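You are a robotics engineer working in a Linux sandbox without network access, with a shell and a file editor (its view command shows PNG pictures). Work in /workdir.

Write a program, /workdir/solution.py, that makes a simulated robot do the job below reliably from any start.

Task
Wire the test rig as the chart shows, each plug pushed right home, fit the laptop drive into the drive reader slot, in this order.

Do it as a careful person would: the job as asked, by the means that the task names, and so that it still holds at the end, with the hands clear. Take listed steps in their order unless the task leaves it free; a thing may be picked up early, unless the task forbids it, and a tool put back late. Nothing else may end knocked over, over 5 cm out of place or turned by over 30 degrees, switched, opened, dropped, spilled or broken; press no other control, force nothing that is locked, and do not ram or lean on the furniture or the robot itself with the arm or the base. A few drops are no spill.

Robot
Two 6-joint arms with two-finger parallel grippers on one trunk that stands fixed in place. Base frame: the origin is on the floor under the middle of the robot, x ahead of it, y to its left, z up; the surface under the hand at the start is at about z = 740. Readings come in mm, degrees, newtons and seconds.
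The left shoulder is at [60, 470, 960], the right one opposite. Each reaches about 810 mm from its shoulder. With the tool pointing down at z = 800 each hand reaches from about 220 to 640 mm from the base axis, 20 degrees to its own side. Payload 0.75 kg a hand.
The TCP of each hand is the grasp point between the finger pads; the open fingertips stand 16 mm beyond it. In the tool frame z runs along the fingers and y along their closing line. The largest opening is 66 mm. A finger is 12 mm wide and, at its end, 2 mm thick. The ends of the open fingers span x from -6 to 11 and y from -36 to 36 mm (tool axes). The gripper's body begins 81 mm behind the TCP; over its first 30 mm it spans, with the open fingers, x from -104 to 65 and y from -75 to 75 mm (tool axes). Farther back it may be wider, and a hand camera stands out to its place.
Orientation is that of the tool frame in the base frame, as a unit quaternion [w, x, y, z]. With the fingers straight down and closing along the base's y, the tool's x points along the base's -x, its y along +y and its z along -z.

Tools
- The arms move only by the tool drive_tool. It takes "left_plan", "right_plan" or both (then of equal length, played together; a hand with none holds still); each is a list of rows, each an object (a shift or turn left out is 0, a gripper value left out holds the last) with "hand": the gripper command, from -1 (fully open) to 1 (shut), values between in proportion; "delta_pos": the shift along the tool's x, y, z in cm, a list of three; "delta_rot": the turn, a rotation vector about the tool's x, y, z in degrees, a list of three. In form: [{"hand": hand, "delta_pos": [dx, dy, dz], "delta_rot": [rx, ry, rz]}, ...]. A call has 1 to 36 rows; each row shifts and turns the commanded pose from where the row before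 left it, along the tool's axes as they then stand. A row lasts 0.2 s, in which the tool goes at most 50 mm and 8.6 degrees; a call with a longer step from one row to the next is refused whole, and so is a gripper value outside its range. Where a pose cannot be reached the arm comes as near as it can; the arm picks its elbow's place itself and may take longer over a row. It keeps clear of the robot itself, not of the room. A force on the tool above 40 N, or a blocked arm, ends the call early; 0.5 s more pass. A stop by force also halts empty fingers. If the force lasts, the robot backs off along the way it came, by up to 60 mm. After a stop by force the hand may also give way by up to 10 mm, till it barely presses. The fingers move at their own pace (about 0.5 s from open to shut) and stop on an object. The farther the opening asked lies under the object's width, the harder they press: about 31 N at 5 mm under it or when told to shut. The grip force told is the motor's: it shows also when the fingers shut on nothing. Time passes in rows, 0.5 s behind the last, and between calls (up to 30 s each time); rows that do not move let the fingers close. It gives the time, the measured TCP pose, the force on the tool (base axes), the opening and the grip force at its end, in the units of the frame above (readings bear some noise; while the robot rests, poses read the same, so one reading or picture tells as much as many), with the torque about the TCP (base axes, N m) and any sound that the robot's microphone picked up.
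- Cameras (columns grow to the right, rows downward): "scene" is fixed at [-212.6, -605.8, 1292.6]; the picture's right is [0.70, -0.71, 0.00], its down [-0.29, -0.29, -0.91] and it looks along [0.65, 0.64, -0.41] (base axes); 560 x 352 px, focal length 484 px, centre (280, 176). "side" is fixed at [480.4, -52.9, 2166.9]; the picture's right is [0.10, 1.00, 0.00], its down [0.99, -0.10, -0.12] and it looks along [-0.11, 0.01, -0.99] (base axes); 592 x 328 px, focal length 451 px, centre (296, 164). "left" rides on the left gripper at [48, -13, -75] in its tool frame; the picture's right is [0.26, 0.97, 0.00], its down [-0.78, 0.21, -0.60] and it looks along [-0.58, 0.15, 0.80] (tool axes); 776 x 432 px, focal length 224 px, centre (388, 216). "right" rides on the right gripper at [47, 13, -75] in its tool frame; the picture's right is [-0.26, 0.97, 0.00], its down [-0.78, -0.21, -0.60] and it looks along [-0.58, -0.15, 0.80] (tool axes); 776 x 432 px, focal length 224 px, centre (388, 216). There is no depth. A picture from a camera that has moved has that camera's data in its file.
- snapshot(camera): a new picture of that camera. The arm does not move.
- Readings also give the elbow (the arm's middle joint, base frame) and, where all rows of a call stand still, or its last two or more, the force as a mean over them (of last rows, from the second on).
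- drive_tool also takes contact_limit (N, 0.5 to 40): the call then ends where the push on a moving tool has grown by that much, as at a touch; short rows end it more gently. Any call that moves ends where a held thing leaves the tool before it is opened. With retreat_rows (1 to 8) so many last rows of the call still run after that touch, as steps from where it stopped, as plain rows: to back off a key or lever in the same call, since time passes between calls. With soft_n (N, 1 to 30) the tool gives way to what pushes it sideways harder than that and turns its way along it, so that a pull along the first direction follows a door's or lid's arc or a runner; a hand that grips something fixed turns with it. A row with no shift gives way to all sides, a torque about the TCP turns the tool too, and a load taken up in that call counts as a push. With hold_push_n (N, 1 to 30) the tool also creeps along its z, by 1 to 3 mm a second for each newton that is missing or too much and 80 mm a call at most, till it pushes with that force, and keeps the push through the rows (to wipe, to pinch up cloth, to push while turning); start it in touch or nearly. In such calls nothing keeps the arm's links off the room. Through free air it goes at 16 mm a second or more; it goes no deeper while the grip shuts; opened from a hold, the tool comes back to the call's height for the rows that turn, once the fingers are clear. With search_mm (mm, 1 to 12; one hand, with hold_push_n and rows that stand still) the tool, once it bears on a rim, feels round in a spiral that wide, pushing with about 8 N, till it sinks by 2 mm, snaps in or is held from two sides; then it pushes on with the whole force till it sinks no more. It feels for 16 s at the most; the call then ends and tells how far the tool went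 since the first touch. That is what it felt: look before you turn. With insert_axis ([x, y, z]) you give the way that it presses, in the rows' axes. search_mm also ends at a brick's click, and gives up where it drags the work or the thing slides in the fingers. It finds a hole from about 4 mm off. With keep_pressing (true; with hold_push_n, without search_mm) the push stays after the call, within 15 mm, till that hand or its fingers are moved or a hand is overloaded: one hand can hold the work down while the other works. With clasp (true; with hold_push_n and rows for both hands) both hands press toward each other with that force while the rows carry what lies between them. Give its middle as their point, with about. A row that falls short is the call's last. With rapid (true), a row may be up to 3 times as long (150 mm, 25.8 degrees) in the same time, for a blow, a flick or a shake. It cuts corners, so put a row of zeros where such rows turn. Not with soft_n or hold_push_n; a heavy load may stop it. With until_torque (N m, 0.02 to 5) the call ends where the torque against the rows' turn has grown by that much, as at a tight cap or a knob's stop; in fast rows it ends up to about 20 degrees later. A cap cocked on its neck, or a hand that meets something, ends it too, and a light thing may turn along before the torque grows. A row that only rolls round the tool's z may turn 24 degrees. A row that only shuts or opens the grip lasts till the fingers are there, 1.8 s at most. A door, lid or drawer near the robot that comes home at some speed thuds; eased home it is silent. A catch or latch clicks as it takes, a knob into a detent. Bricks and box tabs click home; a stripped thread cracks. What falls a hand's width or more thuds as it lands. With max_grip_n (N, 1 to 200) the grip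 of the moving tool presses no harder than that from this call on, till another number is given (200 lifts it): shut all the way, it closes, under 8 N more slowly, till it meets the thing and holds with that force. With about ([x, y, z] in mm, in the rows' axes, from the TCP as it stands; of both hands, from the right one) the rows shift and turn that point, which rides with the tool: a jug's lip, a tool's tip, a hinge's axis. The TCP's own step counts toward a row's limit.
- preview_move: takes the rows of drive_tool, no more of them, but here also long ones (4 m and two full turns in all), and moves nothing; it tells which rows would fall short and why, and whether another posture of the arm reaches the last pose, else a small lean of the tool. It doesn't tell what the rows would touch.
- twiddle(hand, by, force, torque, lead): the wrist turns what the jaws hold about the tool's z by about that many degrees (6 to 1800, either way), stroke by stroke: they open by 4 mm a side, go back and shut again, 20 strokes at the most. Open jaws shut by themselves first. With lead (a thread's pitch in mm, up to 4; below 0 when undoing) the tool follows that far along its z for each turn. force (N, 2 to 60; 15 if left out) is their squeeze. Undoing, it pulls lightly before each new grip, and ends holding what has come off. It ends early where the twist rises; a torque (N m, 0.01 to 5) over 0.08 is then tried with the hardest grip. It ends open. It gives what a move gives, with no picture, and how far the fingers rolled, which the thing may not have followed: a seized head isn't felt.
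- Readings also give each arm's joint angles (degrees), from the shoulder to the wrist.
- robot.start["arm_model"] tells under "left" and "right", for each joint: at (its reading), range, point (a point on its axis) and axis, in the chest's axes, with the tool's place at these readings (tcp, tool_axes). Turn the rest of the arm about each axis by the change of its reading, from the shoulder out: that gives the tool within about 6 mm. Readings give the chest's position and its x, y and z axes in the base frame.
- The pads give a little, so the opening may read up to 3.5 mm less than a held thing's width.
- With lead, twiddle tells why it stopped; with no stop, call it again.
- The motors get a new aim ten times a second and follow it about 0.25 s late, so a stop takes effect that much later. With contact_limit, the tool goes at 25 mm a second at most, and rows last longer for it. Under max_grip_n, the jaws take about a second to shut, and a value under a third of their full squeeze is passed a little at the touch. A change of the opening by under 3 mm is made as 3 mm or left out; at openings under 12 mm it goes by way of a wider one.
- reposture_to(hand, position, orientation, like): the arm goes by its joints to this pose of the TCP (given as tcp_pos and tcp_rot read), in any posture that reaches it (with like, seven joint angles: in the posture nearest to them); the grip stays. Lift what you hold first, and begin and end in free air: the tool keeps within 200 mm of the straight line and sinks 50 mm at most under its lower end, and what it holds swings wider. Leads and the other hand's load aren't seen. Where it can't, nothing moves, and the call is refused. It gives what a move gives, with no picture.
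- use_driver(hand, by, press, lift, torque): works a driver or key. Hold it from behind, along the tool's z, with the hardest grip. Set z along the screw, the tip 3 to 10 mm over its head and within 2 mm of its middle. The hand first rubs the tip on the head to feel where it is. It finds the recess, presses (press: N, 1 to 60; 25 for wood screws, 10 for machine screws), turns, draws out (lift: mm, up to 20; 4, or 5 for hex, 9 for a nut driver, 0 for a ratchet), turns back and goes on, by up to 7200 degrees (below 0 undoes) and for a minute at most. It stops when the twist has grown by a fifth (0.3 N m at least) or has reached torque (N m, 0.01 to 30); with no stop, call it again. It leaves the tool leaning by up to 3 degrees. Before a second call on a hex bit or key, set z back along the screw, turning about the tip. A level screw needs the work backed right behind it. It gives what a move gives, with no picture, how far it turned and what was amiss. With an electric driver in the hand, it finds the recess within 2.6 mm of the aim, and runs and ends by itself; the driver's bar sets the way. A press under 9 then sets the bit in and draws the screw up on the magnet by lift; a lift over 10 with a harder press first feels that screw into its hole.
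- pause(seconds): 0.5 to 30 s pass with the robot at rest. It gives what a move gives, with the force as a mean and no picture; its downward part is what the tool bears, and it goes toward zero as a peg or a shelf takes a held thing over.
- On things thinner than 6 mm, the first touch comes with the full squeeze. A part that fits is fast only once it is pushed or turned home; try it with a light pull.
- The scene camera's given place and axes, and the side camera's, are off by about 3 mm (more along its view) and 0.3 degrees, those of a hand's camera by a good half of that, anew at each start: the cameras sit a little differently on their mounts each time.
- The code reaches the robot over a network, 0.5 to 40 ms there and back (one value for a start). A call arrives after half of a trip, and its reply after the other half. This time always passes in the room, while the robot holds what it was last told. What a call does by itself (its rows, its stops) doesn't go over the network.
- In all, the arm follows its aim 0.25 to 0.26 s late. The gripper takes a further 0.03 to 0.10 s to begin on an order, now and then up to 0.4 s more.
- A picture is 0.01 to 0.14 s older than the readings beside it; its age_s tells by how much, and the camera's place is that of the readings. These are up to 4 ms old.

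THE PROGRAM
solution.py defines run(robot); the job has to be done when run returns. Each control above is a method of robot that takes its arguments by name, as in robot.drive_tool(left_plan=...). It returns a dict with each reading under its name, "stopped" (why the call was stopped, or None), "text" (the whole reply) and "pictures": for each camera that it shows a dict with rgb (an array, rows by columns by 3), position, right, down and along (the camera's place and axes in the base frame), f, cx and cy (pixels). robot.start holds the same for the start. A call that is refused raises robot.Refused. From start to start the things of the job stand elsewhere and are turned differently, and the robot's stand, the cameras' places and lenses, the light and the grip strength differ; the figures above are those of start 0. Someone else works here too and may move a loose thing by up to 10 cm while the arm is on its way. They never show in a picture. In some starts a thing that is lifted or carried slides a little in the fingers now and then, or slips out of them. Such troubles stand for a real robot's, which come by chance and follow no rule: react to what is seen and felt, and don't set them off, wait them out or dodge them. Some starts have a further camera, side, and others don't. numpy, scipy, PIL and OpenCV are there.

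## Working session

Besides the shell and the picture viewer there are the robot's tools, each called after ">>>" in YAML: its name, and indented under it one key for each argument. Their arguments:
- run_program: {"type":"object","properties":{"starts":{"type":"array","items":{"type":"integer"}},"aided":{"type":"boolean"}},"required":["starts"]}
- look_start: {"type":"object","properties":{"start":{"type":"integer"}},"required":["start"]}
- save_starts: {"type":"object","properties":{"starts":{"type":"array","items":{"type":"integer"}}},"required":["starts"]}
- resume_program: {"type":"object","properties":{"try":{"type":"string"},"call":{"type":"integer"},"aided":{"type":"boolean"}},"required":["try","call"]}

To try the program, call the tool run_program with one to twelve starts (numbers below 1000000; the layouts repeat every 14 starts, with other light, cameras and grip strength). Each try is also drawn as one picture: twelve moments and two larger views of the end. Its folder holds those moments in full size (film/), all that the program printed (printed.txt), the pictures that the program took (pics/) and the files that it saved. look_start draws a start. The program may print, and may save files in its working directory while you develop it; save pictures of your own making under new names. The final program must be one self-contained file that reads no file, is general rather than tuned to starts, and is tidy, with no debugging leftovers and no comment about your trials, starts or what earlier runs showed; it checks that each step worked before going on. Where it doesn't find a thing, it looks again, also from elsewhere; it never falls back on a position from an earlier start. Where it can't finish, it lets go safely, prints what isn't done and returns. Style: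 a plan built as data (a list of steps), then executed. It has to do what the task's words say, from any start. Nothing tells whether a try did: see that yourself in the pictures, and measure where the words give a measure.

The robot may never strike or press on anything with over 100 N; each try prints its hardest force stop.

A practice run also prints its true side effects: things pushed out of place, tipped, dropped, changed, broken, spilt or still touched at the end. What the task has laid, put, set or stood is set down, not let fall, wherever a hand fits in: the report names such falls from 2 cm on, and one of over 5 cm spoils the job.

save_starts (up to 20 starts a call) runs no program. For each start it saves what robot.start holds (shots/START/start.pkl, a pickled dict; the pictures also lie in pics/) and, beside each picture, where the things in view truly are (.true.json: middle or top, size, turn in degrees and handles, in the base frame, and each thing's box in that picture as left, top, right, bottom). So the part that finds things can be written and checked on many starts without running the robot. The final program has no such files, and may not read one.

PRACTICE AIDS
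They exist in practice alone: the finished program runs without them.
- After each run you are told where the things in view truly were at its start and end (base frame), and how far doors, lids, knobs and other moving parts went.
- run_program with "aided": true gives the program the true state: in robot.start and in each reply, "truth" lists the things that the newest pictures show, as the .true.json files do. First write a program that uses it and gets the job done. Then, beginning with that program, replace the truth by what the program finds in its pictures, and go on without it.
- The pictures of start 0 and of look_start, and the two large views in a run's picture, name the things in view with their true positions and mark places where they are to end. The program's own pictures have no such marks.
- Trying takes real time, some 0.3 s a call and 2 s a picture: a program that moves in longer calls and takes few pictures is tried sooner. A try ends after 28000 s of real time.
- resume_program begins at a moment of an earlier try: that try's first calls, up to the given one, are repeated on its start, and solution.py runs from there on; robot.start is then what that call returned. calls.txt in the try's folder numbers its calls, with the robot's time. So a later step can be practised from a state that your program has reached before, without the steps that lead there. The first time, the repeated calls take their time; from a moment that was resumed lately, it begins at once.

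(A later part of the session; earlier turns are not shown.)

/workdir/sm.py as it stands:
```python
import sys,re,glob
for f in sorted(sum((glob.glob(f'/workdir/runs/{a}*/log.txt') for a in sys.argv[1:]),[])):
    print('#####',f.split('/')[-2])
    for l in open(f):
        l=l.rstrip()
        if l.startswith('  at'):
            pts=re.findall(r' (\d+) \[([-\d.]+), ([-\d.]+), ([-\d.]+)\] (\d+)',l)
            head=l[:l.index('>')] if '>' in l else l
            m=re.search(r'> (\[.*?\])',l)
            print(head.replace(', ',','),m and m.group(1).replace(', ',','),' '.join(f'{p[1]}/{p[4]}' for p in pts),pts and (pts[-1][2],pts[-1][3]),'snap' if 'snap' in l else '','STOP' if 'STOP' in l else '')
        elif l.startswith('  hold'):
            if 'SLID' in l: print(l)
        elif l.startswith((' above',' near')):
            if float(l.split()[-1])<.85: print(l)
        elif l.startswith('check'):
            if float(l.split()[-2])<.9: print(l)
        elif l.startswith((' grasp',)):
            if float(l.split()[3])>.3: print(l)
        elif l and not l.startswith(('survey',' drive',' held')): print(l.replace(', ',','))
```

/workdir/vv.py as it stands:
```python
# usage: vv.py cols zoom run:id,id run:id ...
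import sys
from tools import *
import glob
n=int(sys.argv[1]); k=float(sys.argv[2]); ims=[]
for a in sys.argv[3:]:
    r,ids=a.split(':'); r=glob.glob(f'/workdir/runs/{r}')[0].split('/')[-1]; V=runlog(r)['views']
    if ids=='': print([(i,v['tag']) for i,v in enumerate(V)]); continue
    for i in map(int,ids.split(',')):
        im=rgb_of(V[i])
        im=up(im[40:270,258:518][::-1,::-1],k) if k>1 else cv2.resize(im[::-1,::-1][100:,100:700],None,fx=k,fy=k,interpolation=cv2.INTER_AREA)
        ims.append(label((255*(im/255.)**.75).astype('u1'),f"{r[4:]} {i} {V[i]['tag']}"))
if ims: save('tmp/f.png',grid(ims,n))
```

```bash
cd /workdir; for s in 19 20; do echo "### $s"; sed -n '/^check/,$p' runs/020_start$s/log.txt; done; echo; echo '### 24'; grep -A8 '== blue' runs/020_start24/log.txt; grep check runs/020_start24/log.txt
```

```text
### 19
check black 440.0 [-0.8, -0.1, 0.4, -0.8, 0.9, 0.3] 0.95 True
check red 329.0 [0.8, -0.1, -0.1, 0.0, -0.2, -0.0] 0.85 True
check black 264.0 [-0.7, 0.2, 0.1, -0.1, 0.2, -0.4] 0.79 True
check red 222.0 [1.1, -0.0, 0.0, 0.0, 0.1, -0.4] 0.82 True
check blue 138.0 [-0.6, -0.5, 0.3, 0.7, 0.7, -0.2] 0.90 True
check green 96.0 [-0.7, -0.5, 0.1, 0.7, 0.2, 0.0] 0.83 True
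check blue 0.0 [-0.6, -0.0, 0.3, 0.9, 0.8, -0.3] 0.83 True
check green -96.0 [-0.3, 0.3, -0.1, 0.3, 0.0, -1.4] 0.83 True
 drive [-0.6, 0.3, -0.1, -0.1, -0.1, 0.1] 1.00
 drive [-1.4, 0.1, 0.1, -0.2, 0.1, 0.1] 0.98
 grip 5.8
 held [-0.6, -1.6, -2.9, -0.2, 0.4, -0.2] 0.91
 held [-0.2, 0.0, -0.8, -0.3, 0.2, 0.2] 0.95
 [-0.6, -0.1, 28.6] [0.4, 0.4, 28.4] held [-0.3, 0.3, -1.3, -0.1, 0.6, 0.2] 0.98
 held [0.0, 0.1, 0.1, 0.1, -0.1, 0.2] 1.00
 [0.6, -0.4, 28.7] [0.5, 1.0, 27.5] [0.8, 0.6, 23.2] held [-0.1, -0.1, -0.4, -0.3, 0.2, 0.0] 1.00
 [-0.9, -0.9, 25.4] [-0.9, -2.5, 21.1] [-0.7, -2.6, 17.6] [-0.6, -2.4, 12.2] [0.3, -1.8, 6.1] 8 [-0.9, -1.2, 5.7]  16 [-1.2, -1.3, 5.5]  held [0.1, -0.5, 0.5, -0.6, -0.3, 0.1] 1.00
 [1.8, -0.0, 28.7] [2.6, 0.6, 28.4] held [0.1, -0.5, 0.3, -0.3, -0.2, -0.1] 0.98
 [-0.8, 0.9, 29.4] [-0.8, 0.2, 26.8] [0.0, -0.2, 20.0] [-0.2, 0.1, 12.9] [0.1, 1.4, 6.6] 8 [0.2, 1.6, 6.2]  16 [0.1, 1.8, 5.7]  held [-0.2, -0.4, -0.8, -1.1, 0.6, 0.0] 1.00
 held [0.0, -0.0, 0.2, 0.0, -0.1, -0.0] 0.98
 [-0.8, -0.4, 24.9] [0.5, 0.6, 22.9] [-0.4, 1.0, 14.0] [-0.7, 0.9, 7.1] [0.8, 1.7, 6.2] 8 [0.4, 1.5, 5.9]  16 [0.7, 0.6, 5.0]  held [0.0, -0.7, -0.0, -1.0, 0.0, 0.1] 1.00
 held [0.1, 0.0, 0.3, 0.1, -0.2, 0.0] 1.00
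 [-0.8, -1.3, 24.2] [-0.8, 0.0, 24.0] [-0.3, -0.2, 15.3] [0.0, -0.2, 10.4] [1.7, 1.2, 6.0] 8 [0.8, 2.5, 5.4]  16 [1.5, 2.7, 5.2] 
!! Trouble with the drive into the reader's slot: the drive would not go into the slot call 385 view 86

!! Trouble with the drive into the reader's slot: the drive was not found call 397 view 91

!! Trouble with the drive into the reader's slot: the drive was not found call 409 view 96

!! Trouble with the drive into the reader's slot: the drive was not found call 421 view 101

!! Not done: the drive into the reader's slot call 424 view 101
wired 8 t 673.5
### 20
check black 440.0 [-0.3, -0.1, 0.0, -0.3, 0.4, 0.7] 0.83 True
check red 329.0 [1.8, -0.2, -0.1, 0.1, -0.6, 1.4] 0.80 True
check black 264.0 [-0.5, 0.3, 0.1, -0.3, 0.4, -0.4] 0.72 True
check red 222.0 [2.3, 0.1, -0.1, 0.0, -0.2, -0.2] 0.80 True
check blue 138.0 [-0.9, -0.3, 0.1, 0.5, 0.4, -0.3] 0.88 True
check green 96.0 [-0.8, -0.4, -0.0, 0.2, 0.1, 0.0] 0.80 True
check blue 0.0 [-0.7, -0.1, 0.2, 0.5, 0.5, -0.3] 0.85 True
check green -96.0 [-0.8, 0.4, 0.1, 0.7, 0.3, -1.0] 0.82 True
 drive [-0.8, 0.5, -0.6, -0.0, -0.4, -0.3] 1.00
 drive [-2.3, 0.3, 0.1, -0.2, 0.3, 0.4] 0.96
 grip 6.0
 held [-0.0, 3.5, -0.0, 0.5, 0.0, 0.1] 0.64
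 held [-0.4, 2.7, -2.4, 2.1, -0.6, -0.1] 0.75
 held [-0.1, 0.0, -0.3, 0.0, 0.1, 0.1] 0.80
 [-1.9, -1.0, 23.2] [-0.7, -0.2, 23.5] [0.9, 0.9, 18.7] [3.1, 2.1, 17.6] held [0.1, 0.6, 0.5, 0.4, 0.0, 0.1] 0.73
 [-2.0, -1.1, 25.7] [-1.5, -0.6, 21.8] [1.1, -0.2, 18.6] [2.0, 1.9, 17.9] held [0.2, -0.1, 0.8, -0.8, -0.4, 0.1] 0.76
 [-1.4, -2.6, 26.8] [-0.2, -1.7, 23.8] [0.8, -2.1, 18.3] [1.5, -1.2, 18.1] held [0.1, -0.1, 0.4, 0.1, -0.3, -0.0] 0.75
 [2.5, 0.5, 28.3] [3.0, -0.5, 21.8] [1.6, -0.2, 19.0] [2.4, 0.9, 19.0] held [0.0, 0.2, 0.2, 0.1, -0.0, 0.1] 0.80
 [-3.5, -0.1, 29.4] [-1.5, 0.6, 24.3] [-0.2, 0.2, 23.2] held [0.1, 0.2, 0.3, 0.5, -0.0, 0.1] 0.80
 [0.2, 0.9, 24.1] [0.5, 1.5, 23.7] [1.4, 2.8, 20.7] [1.9, 3.3, 19.4] held [-0.1, -0.0, -0.3, -0.3, -0.1, 0.0] 0.80
 [-0.9, -0.6, 24.2] [-0.4, -0.3, 24.1] [1.5, -0.5, 18.9] [1.9, 0.6, 18.0]
!! Trouble with the drive into the reader's slot: the drive would not go into the slot call 370 view 85

!! Trouble with the drive into the reader's slot: the drive was not found call 382 view 90

!! Trouble with the drive into the reader's slot: the drive was not found call 394 view 95

!! Trouble with the drive into the reader's slot: the drive was not found call 406 view 100

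!! Not done: the drive into the reader's slot call 409 view 100
wired 8 t 633.3

### 24
== blue 0.0 [-15.9, 104.0] -3 t=106
 grasp right cost -0.1 [-16.1, 0.0, 14.0] 25
 above [-0.7, -0.1, 0.4, 0.8, -0.1, -0.4] 1.00
 near [0.3, -0.3, 0.1, -0.8, -0.2, -0.4] 1.00
 down [0.4, -0.5, 0.4, -0.1, 0.2, -0.2] grip 14.8  hold 0.96 [1.0, -0.2, 1.1, -0.1, -1.0, -0.9] 
 draw out -30
  hold 0.95 [0.1, -0.0, -0.1, -0.0, 0.5, 0.1]   hold 0.96 [0.3, -0.1, -0.1, 0.2, -0.5, -0.0] 
  at [0.0, 0.0] [-2.0, 0.1, 0.2] [0.6, 0.2, 0.1] > [1.2, -0.2, 0.1] 6 [2.5, -1.0, 0.4] 12   10 [4.2, -0.6, 0.2] 13   14 [5.5, -0.4, -0.0] 25   18 [6.1, -0.2, 0.3] 28   22 [10.2, -0.4, 0.1] 28 snap 
== blue 138.0 [-60.7, 143.0] 35 t=150
 grasp right cost 0.0 [-16.1, 0.0, 14.0] 25
 above [-0.4, 0.3, 0.3, -0.4, -0.3, 0.5] 1.00
 near [-0.1, 0.2, 0.2, -0.4, 0.4, 0.1] 0.94
 down [0.9, 0.5, -0.1, -0.6, 0.8, 0.0] grip 14.8  hold 0.93 [-0.3, 0.1, -0.2, -0.1, 0.1, -0.2] 
 draw out 40
  hold 0.96 [0.8, -0.2, -0.7, -0.0, -0.5, 0.1]   hold 0.97 [-0.1, -0.2, 0.2, -0.2, -0.2, -0.3] 
  at [138.0, 0.0] [-0.7, 0.7, 0.2] [-0.2, -0.5, 0.0] > [0.9, -0.7, -0.0] 6 [2.0, -1.2, 0.2] 15   10 [2.8, -1.0, 0.1] 16   14 [3.2, -0.9, 0.1] 18   18 [3.9, -0.8, 0.1] 25   22 [5.2, -0.8, 0.1] 21   22 [6.3, -0.4, 0.1] 26   22 [7.6, -0.8, 0.1] 24   22 [10.0, -0.7, 0.4] 22 snap 
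== green 96.0 [-100.1, 44.8] 48 t=201
check black 440.0 [-1.5, -0.8, 0.1, -0.8, 0.6, 1.1] 0.90 True
check red 329.0 [1.7, 0.2, -0.1, 0.0, -0.1, -1.0] 0.80 True
check black 264.0 [-0.5, 0.1, -0.1, 0.1, -0.2, -0.4] 0.72 True
check red 222.0 [1.8, 0.1, -0.1, 0.1, -0.4, 0.0] 0.78 True
check blue 138.0 [-0.8, -0.2, 0.2, 0.6, 0.6, -0.6] 0.87 True
check green 96.0 [0.6, 0.1, 0.1, 0.6, 0.4, 0.2] 0.54 True
check blue 0.0 [-2.8, -0.0, -0.1, -0.0, -0.2, 0.1] 0.03 True
check blue 0.0 [2.2, 2.9, 0.3, 0.2, 1.9, -8.4] 0.55 True
check green -96.0 [-1.4, 0.7, 0.0, 0.8, 0.2, -2.4] 0.85 True
```

```bash
cd /workdir && python sm.py 020_start26 | cut -c1-260
```

```text
##### 020_start26
order cost 0.4390005142032248
== green 96.0 [-53.4,1.3] -12 t=59
 down [0.3,0.5,-0.4,-0.4,0.3,0.4] grip 14.0  hold 0.80 [0.1,0.1,0.0,0.1,0.7,-0.1]
 draw out -30
  at [96.0,0.0] [-2.1,0.0,0.0] [-0.3,1.1,-0.2]  [1.1,0.2,0.2] 2.8/4 4.0/18 7.2/10 8.3/22 9.8/30 13.2/23 ('-0.3', '0.3') snap 
== green -96.0 [-82.3,-64.7] -48 t=104
 down [0.8,0.9,0.1,0.4,-0.1,-0.1] grip 14.0  hold 0.77 [1.4,0.1,-0.1,-1.0,0.1,0.7]
  at [-96.0,0.0] [-3.2,0.1,-0.3] [-0.5,1.0,-1.1]  [2.3,-0.3,-0.0] 3.1/13 4.4/13 8.0/11 9.3/24 13.8/22 ('0.1', '0.4') snap 
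== blue 0.0 [-88.6,114.2] -25 t=146
 down [1.0,0.4,-0.2,-0.9,0.1,0.3] grip 15.0  hold 0.96 [-0.1,-0.2,0.3,0.2,1.1,-0.4]
  at [0.0,0.0] [-1.8,0.2,-0.4] [0.4,-0.6,-0.1]  [1.0,0.4,0.3] 1.6/14 2.9/14 4.2/19 5.7/23 8.3/21 10.3/31 ('-0.2', '0.2') snap 
== blue 138.0 [-57.7,188.1] 46 t=190
!! Trouble with the blue lead into the test computer's USB 3 socket: the fingers did not get down beside its plug call 128 view 34
== blue 138.0 [-55.6,182.6] 44 t=207
!! Trouble with the blue lead into the test computer's USB 3 socket: the fingers did not get down beside its plug call 139 view 37
== blue 138.0 [-52.8,177.9] 41 t=224
!! Trouble with the blue lead into the test computer's USB 3 socket: the fingers did not get down beside its plug call 150 view 40
== blue 138.0 [-51.8,170.7] 38 t=240
!! Trouble with the blue lead into the test computer's USB 3 socket: the fingers did not get down beside its plug call 161 view 43
== red 222.0 [-145.0,308.9] 65 t=262
 down [0.5,0.0,0.4,-0.1,0.1,-0.0] grip 10.8  hold 0.78 [0.2,-0.1,0.3,0.1,0.7,0.1] NL
 draw out 40
  hold 0.78 [2.3, 0.2, -0.9, -0.0, -3.7, -0.5]  SLID  hold 0.78 [0.3, 0.0, -0.2, -0.0, -0.4, -0.2]   hold 0.80 [-0.4, 0.2, 0.3, -0.0, 0.0, 0.6]
  at [222.0,0.0] [-1.7,0.3,0.5] [-0.1,-0.3,0.3]  [1.4,-0.0,-0.8] 3.0/17 5.0/24 7.0/28 7.7/20 11.7/20 ('0.3', '0.1') snap 
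== red 329.0 [-57.8,165.6] 35 t=311
 down [4.1,2.8,6.8,1.5,-1.7,-0.1] grip 10.2  hold 0.63 [1.8,0.9,-0.5,0.4,12.2,2.1]  SLID
 draw out 40
!! Trouble with the red lead into the power unit's 19 V socket: its plug lies out of reach call 219 view 55
== red 329.0 [-52.4,171.5] 14 t=367
 down [-1.1,1.6,0.6,-0.4,0.4,0.4] grip 10.6  hold 0.58 [2.1,0.0,-1.7,0.0,7.9,0.1]  SLID
 draw out 30
!! Trouble with the red lead into the power unit's 19 V socket: its plug lies out of reach call 244 view 60
== red 329.0 [-75.2,210.0] 41 t=408
!! Trouble with the red lead into the power unit's 19 V socket: the fingers did not get down beside its plug call 256 view 63
== red 329.0 [-48.2,172.1] 9 t=437
 grasp left cost 1.0 [-27.8, 0.0, 13.1] 35
!! Trouble with the red lead into the power unit's 19 V socket: the fingers did not get down beside its plug call 268 view 66
== black 264.0 [-54.6,452.3] 14 t=454
 down [0.4,-0.6,-0.0,0.3,0.5,0.0] grip 18.8  hold 1.00 [0.4,0.5,-0.3,0.0,-1.0,0.2]
  at [264.0,0.0] [-2.9,-0.6,-0.0] [0.1,0.2,0.3]  [1.6,-0.4,-0.8] 2.3/18 4.1/22 5.7/25 6.6/29 10.7/29 ('1.4', '-0.9') snap 
== black 440.0 [-107.8,423.5] 56 t=504
 down [-0.2,-0.5,0.1,0.7,0.6,-0.4] grip 18.8  hold 1.00 [-0.4,0.3,-0.2,0.1,0.7,0.5] NL
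  hold 0.96 [-0.1, 0.1, 0.9, -0.4, -6.3, 0.8]  SLID  hold 1.00 [0.0, 0.1, -0.0, -0.1, 0.1, 0.1]   hold 0.94 [0.1, 0.1, -0.0, 0.1, -0.2, 0.1]
  at [440.0,0.0] [-2.5,0.5,-0.2] [-0.1,-0.1,0.6]  [1.2,-0.9,-0.2] 2.1/14 3.4/12 5.0/24 6.4/29 10.3/28 ('-0.1', '-0.2') snap 
check red 329.0 [0.0, 0.0, 0.0, 0.0, 0.0, 0.0] 0.00 True
check red 329.0 [0.0, 0.0, 0.0, 0.0, 0.0, 0.0] 0.00 True
check red 329.0 [0.0, 0.0, 0.0, 0.0, 0.0, 0.0] 0.00 True
check black 264.0 [-0.4, 0.2, -0.0, 0.1, -0.2, -0.3] 0.77 True
check red 222.0 [1.6, 0.1, -0.1, 0.0, -0.3, 0.1] 0.82 True
check blue 138.0 [0.0, 0.0, 0.0, 0.0, 0.0, 0.0] 0.00 True
check blue 138.0 [0.0, 0.0, 0.0, 0.0, 0.0, 0.0] 0.00 True
check blue 138.0 [0.0, 0.0, 0.0, 0.0, 0.0, 0.0] 0.00 True
check green 96.0 [-0.7, -0.4, 0.1, 0.5, 0.4, 1.1] 0.80 True
check blue 0.0 [-0.8, 0.2, 0.3, 1.0, 0.9, -0.4] 0.86 True
check green -96.0 [0.2, -0.0, 0.2, 0.7, 0.4, -0.4] 0.73 True
== blue 138.0 [-92.4,204.4] 71 t=587
 down [-0.3,-0.1,-0.4,-0.9,0.5,0.1] grip 15.0  hold 0.69 [-0.1,-0.1,-0.6,0.1,-0.9,-0.8]
 draw out 40
  at [138.0,0.0] [-2.2,0.2,0.1] [-0.2,-1.0,0.4]  [1.1,-0.2,-0.1] 2.3/20 3.1/22 4.0/21 5.3/24 7.4/28 9.9/30 ('-0.1', '0.0') snap 
== red 329.0 [-47.2,168.9] -3 t=644
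 down [1.5,-0.4,-0.1,0.5,0.6,-0.0] grip 10.8  hold 0.65 [1.0,-0.1,0.1,-0.1,8.4,-0.5]  SLID
  hold 0.68 [2.9, 0.4, -1.3, -0.0, -1.0, -0.2]  SLID  hold 0.63 [0.6, 0.2, -0.3, -0.0, -0.4, 0.1]   hold 0.70 [0.3, -0.2, 0.3, 0.0, -1.7, -0.6]
  at [329.0,0.0] [-2.2,-1.2,0.0] [-0.2,-1.8,-0.4]  [1.0,0.4,-0.4] 5.1/6 5.6/11 6.9/17 9.1/22 10.1/29 10.8/23 12.5/23 13.7/24 ('0.0', '0.1') snap 
check black 440.0 [-0.4, -0.2, -0.0, -0.1, -0.2, 0.8] 0.89 True
check red 329.0 [1.9, -0.0, 0.1, -0.0, 0.4, -0.5] 0.78 True
check black 264.0 [-0.7, 0.4, -0.0, -0.0, -0.1, 0.0] 0.53 True
check red 222.0 [1.0, 0.3, -0.0, 0.0, -0.1, -0.5] 0.80 True
check blue 138.0 [-0.9, -0.2, 0.3, 0.7, 0.7, -0.0] 0.88 True
check green 96.0 [-0.6, -0.4, 0.1, 0.4, 0.3, 1.4] 0.80 True
check blue 0.0 [-0.8, 0.2, 0.4, 1.0, 1.0, -0.6] 0.86 True
check green -96.0 [-0.4, 0.1, 0.2, 0.9, 0.5, -0.2] 0.78 True
 grip 6.0
 [1.5,1.4,30.8] [-0.5,0.2,21.9] [-0.8,-0.6,17.6] [-0.4,-0.4,9.7] [-0.8,-0.8,1.6] 8 [-2.0,-0.4,0.5]  16 [-1.7,0.3,0.2]
 seated ([2.7,-0.7,0.3,-0.0,0.3,0.3],np.float64(1.0))
wired 8 t 769.9
```

View /workdir/runs/020_start24/film.png

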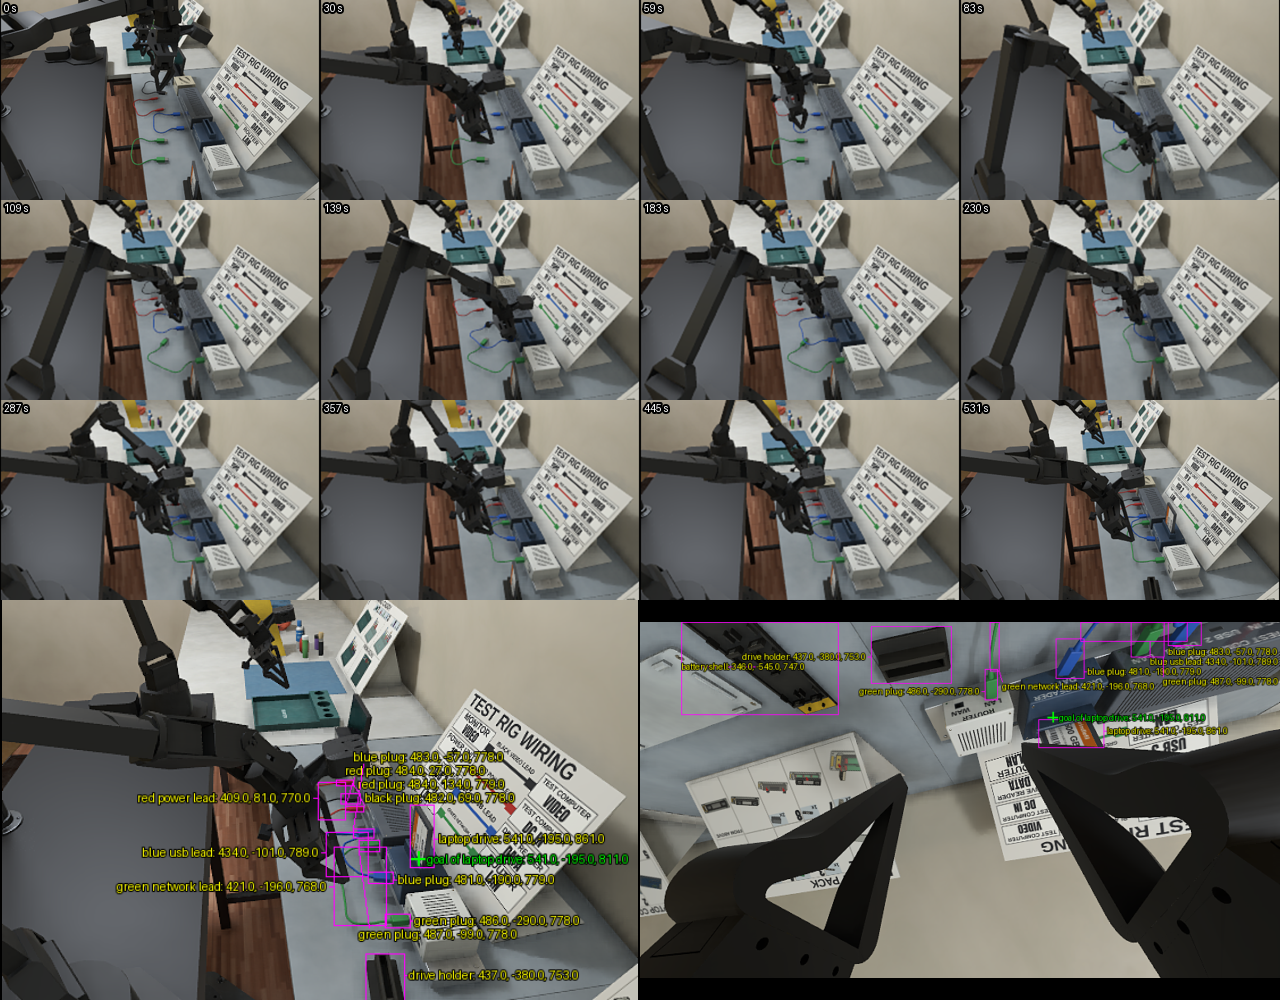

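```bash
cd /workdir && python vv.py 3 1 020_start24: 020_start20: 020_start19: | cut -c1-2500; cat tools.py; ls runs/020_start24 runs/020_start24/film
```

```text
[(0, None), (1, 'cal'), (2, 'cal'), (3, 'cal'), (4, 'cal'), (5, 'cal'), (6, 'survey'), (7, 'survey'), (8, 'survey'), (9, 'survey'), (10, 'survey'), (11, 'survey'), (12, 'drive seek'), (13, 'green seek'), (14, 'green above'), (15, 'green near'), (16, 'green gripped'), (17, 'pre'), (18, 'close'), (19, 'blue seek'), (20, 'blue above'), (21, 'blue near'), (22, 'blue gripped'), (23, 'pre'), (24, 'close'), (25, 'blue seek'), (26, 'blue above'), (27, 'blue near'), (28, 'blue gripped'), (29, 'pre'), (30, 'close'), (31, 'green seek'), (32, 'green above'), (33, 'green near'), (34, 'green gripped'), (35, 'pre'), (36, 'close'), (37, 'red seek'), (38, 'red above'), (39, 'red near'), (40, 'red gripped'), (41, 'pre'), (42, 'pre'), (43, 'close'), (44, 'black seek'), (45, 'black above'), (46, 'black near'), (47, 'black gripped'), (48, 'pre'), (49, 'close'), (50, 'red seek'), (51, 'red above'), (52, 'red near'), (53, 'red gripped'), (54, 'pre'), (55, 'pre'), (56, 'close'), (57, 'black seek'), (58, 'black above'), (59, 'black near'), (60, 'black gripped'), (61, 'pre'), (62, 'close'), (63, 'check black'), (64, 'check red'), (65, 'check black'), (66, 'check red'), (67, 'check blue'), (68, 'check green'), (69, 'check blue'), (70, 'check blue'), (71, 'check green'), (72, 'drive seek'), (73, 'drive above'), (74, 'drive above'), (75, 'drive held'), (76, 'drive held'), (77, 'drive check')]
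[(0, None), (1, 'cal'), (2, 'cal'), (3, 'cal'), (4, 'cal'), (5, 'cal'), (6, 'survey'), (7, 'survey'), (8, 'survey'), (9, 'survey'), (10, 'survey'), (11, 'survey'), (12, 'drive seek'), (13, 'green seek'), (14, 'green above'), (15, 'green near'), (16, 'green gripped'), (17, 'pre'), (18, 'close'), (19, 'blue seek'), (20, 'blue above'), (21, 'blue near'), (22, 'blue gripped'), (23, 'pre'), (24, 'close'), (25, 'green seek'), (26, 'green above'), (27, 'green near'), (28, 'green gripped'), (29, 'pre'), (30, 'close'), (31, 'pre'), (32, 'close'), (33, 'blue seek'), (34, 'blue above'), (35, 'blue near'), (36, 'blue gripped'), (37, 'pre'), (38, 'close'), (39, 'red seek'), (40, 'red above'), (41, 'red near'), (42, 'red gripped'), (43, 'pre'), (44, 'pre'), (45, 'close'), (46, 'red seek'), (47, 'red above'), (48, 'red near'), (49, 'red gripped'), (50, 'pre'), (51, 'pre'), (52, 'close'), (53, 'black seek'), (54, 'black above'), (55, 'black near'), (56, 'black gripped'), (57, 'pre'), (58, 'close'), (59, 'black seek'), (60, 'black above'), (61, 'black near'), (62, 'black gripped'), (63, 'pre'), (64, 'close'), (65, 'check black'), (66, 'check red'), (67, 'check black'), (68, 'check red'), (69, 'check blue'), (70, 'check green'), (71, 'check blue'), (72, 'check green'), (73, 'drive seek'), (74, 'drive above'), (75, 'drive above'), (76, 'drive held'), (77, 'drive held'), (78, 'drive held'), (79, 'drive held'), (80, 'drive held'), (81, 'drive held'), (82, 'drive held'), (83, 'drive held'), (84, 'drive held'), (85, 'drive seek'), (86, 'drive seek'), (87, 'drive seek'), (88, 'drive seek'), (89, 'drive seek'), (90, 'drive seek'), (91, 'drive seek'), (92, 'drive seek'), (93, 'drive seek'), (94, 'drive seek'), (95, 'drive seek'), (96, 'drive seek'), (97, 'drive seek'), (98, 'drive seek'), (99, 'drive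 seek')]
[(0, None), (1, 'cal'), (2, 'cal'), (3, 'cal'), (4, 'cal'), (5, 'cal'), (6, 'survey'), (7, 'survey'), (8, 'survey'), (9, 'survey'), (10, 'survey'), (11, 'survey'), (12, 'drive seek'), (13, 'green seek'), (14, 'green above'), (15, 'green near'), (16, 'green gripped'), (17, 'pre'), (18, 'pre'), (19, 'close'), (20, 'blue seek'), (21, 'blue above'), (22, 'blue near'), (23, 'blue gripped'), (24, 'pre'), (25, 'close'), (26, 'blue seek'), (27, 'blue above'), (28, 'blue near'), (29, 'blue gripped'), (30, 'pre'), (31, 'close'), (32, 'green seek'), (33, 'green above'), (34, 'green near'), (35, 'green gripped'), (36, 'pre'), (37, 'pre'), (38, 'close'), (39, 'red seek'), (40, 'red above'), (41, 'red near'), (42, 'red gripped'), (43, 'pre'), (44, 'close'), (45, 'black seek'), (46, 'black above'), (47, 'black near'), (48, 'black gripped'), (49, 'pre'), (50, 'close'), (51, 'red seek'), (52, 'red above'), (53, 'red near'), (54, 'red gripped'), (55, 'pre'), (56, 'pre'), (57, 'close'), (58, 'black seek'), (59, 'black above'), (60, 'black near'), (61, 'black gripped'), (62, 'pre'), (63, 'close'), (64, 'check black'), (65, 'check red'), (66, 'check black'), (67, 'check red'), (68, 'check blue'), (69, 'check green'), (70, 'check blue'), (71, 'check green'), (72, 'drive seek'), (73, 'drive above'), (74, 'drive above'), (75, 'drive held'), (76, 'drive held'), (77, 'drive held'), (78, 'drive held'), (79, 'drive held'), (80, 'drive held'), (81, 'drive held'), (82, 'drive held'), (83, 'drive held'), (84, 'drive held'), (85, 'drive held'), (86, 'drive seek'), (87, 'drive seek'), (88, 'drive seek'), (89, 'drive seek'), (90, 'drive seek'), (91, 'drive seek'), (92, 'drive seek'), (93, 'drive seek'), (94, 'drive seek'), (95, 'drive seek'), (96, 'drive seek'), (97, 'drive seek'), (98, 'drive seek'),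 (99, 'drive seek'), (100, 'drive seek')]
import pickle, json, numpy as np, cv2
def load(s): return pickle.load(open(f'/workdir/shots/{s}/start.pkl','rb'))
def save(p,rgb): cv2.imwrite(p,cv2.cvtColor(np.ascontiguousarray(rgb),cv2.COLOR_RGB2BGR))
def up(im,k): return cv2.resize(im,None,fx=k,fy=k,interpolation=cv2.INTER_CUBIC)
def grid(ims,n):
    h=max(i.shape[0] for i in ims); w=max(i.shape[1] for i in ims)
    R=(len(ims)+n-1)//n
    o=np.zeros((R*h,n*w,3),np.uint8)
    for k,i in enumerate(ims):
        o[(k//n)*h:(k//n)*h+i.shape[0],(k%n)*w:(k%n)*w+i.shape[1]]=i
    return o
from scipy.spatial.transform import Rotation as Rot
def camRT(d): 
    R=np.stack([d['right'],d['down'],d['along']],1); u,_,v=np.linalg.svd(R); return u@v,np.array(d['position'],float)
def proj(P,R,t,d):
    q=(np.asarray(P,float)-t)@R
    return np.stack([d['cx']-.5+d['f']*q[...,0]/q[...,2],d['cy']-.5+d['f']*q[...,1]/q[...,2]],-1),q[...,2]
def rect(d,R,t,X,y0,y1,z0,z1,res):
    ys=np.arange(y0,y1,-res); zs=np.arange(z1,z0,-res)
    Y,Z=np.meshgrid(ys,zs); uv,dep=proj(np.stack([np.full_like(Y,X),Y,Z],-1),R,t,d)
    uv[dep<5]=-100
    return cv2.remap(d['rgb'],uv[...,0].astype('f'),uv[...,1].astype('f'),cv2.INTER_CUBIC)
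def runlog(r): return pickle.load(open(f'/workdir/runs/{r}/log.pkl','rb'))
def scatter(panels,W=400,H=260,n=4):
    ims=[]
    for title,series in panels:
        im=np.full((H,W,3),255,'u1'); X=np.concatenate([s[0] for s in series]);Y=np.concatenate([s[1] for s in series])
        x0,x1,y0,y1=X.min(),X.max()+1e-9,Y.min(),Y.max()+1e-9
        fx=lambda x:int(10+(x-x0)/(x1-x0)*(W-20)); fy=lambda y:int(H-10-(y-y0)/(y1-y0)*(H-40))
        cv2.line(im,(fx(0),25),(fx(0),H),(200,200,200));cv2.line(im,(0,fy(0)),(W,fy(0)),(200,200,200))
        for k,(xs,ys) in enumerate(series):
            for a,b in zip(xs,ys): cv2.circle(im,(fx(a),fy(b)),2,[(255,0,0),(0,150,0),(0,0,255),(200,150,0),(200,0,200),(0,180,200)][k%6],-1)
        cv2.putText(im,f'{title} x[{x0:.2f},{x1:.2f}] y[{y0:.2f},{y1:.2f}]',(3,14),0,.42,(0,0,0)); cv2.rectangle(im,(0,0),(W-1,H-1),(0,0,0)); ims.append(im)
    return grid(ims,n)
def rgb_of(d): return cv2.imdecode(d['png'],1)
def label(im,t):
    im=np.ascontiguousarray(im); cv2.putText(im,t,(4,16),0,.55,(255,255,0),2); return im
runs/020_start24:
calls.txt
film
film.png
log.pkl
log.txt
pics
printed.txt
solution.py

runs/020_start24/film:
00_0s.png
01_30s.png
02_59s.png
03_83s.png
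04_109s.png
05_139s.png
06_183s.png
07_230s.png
08_287s.png
09_357s.png
10_445s.png
11_531s.png
```

```bash
cd /workdir && python vv.py 2 1 020_start24:31,32,33,34,35,36,68,70 && cp tmp/f.png tmp/f1.png && python vv.py 3 2 020_start20:74,75,76,77,78,84 020_start19:75,76,85
```

```text
(no output)
```

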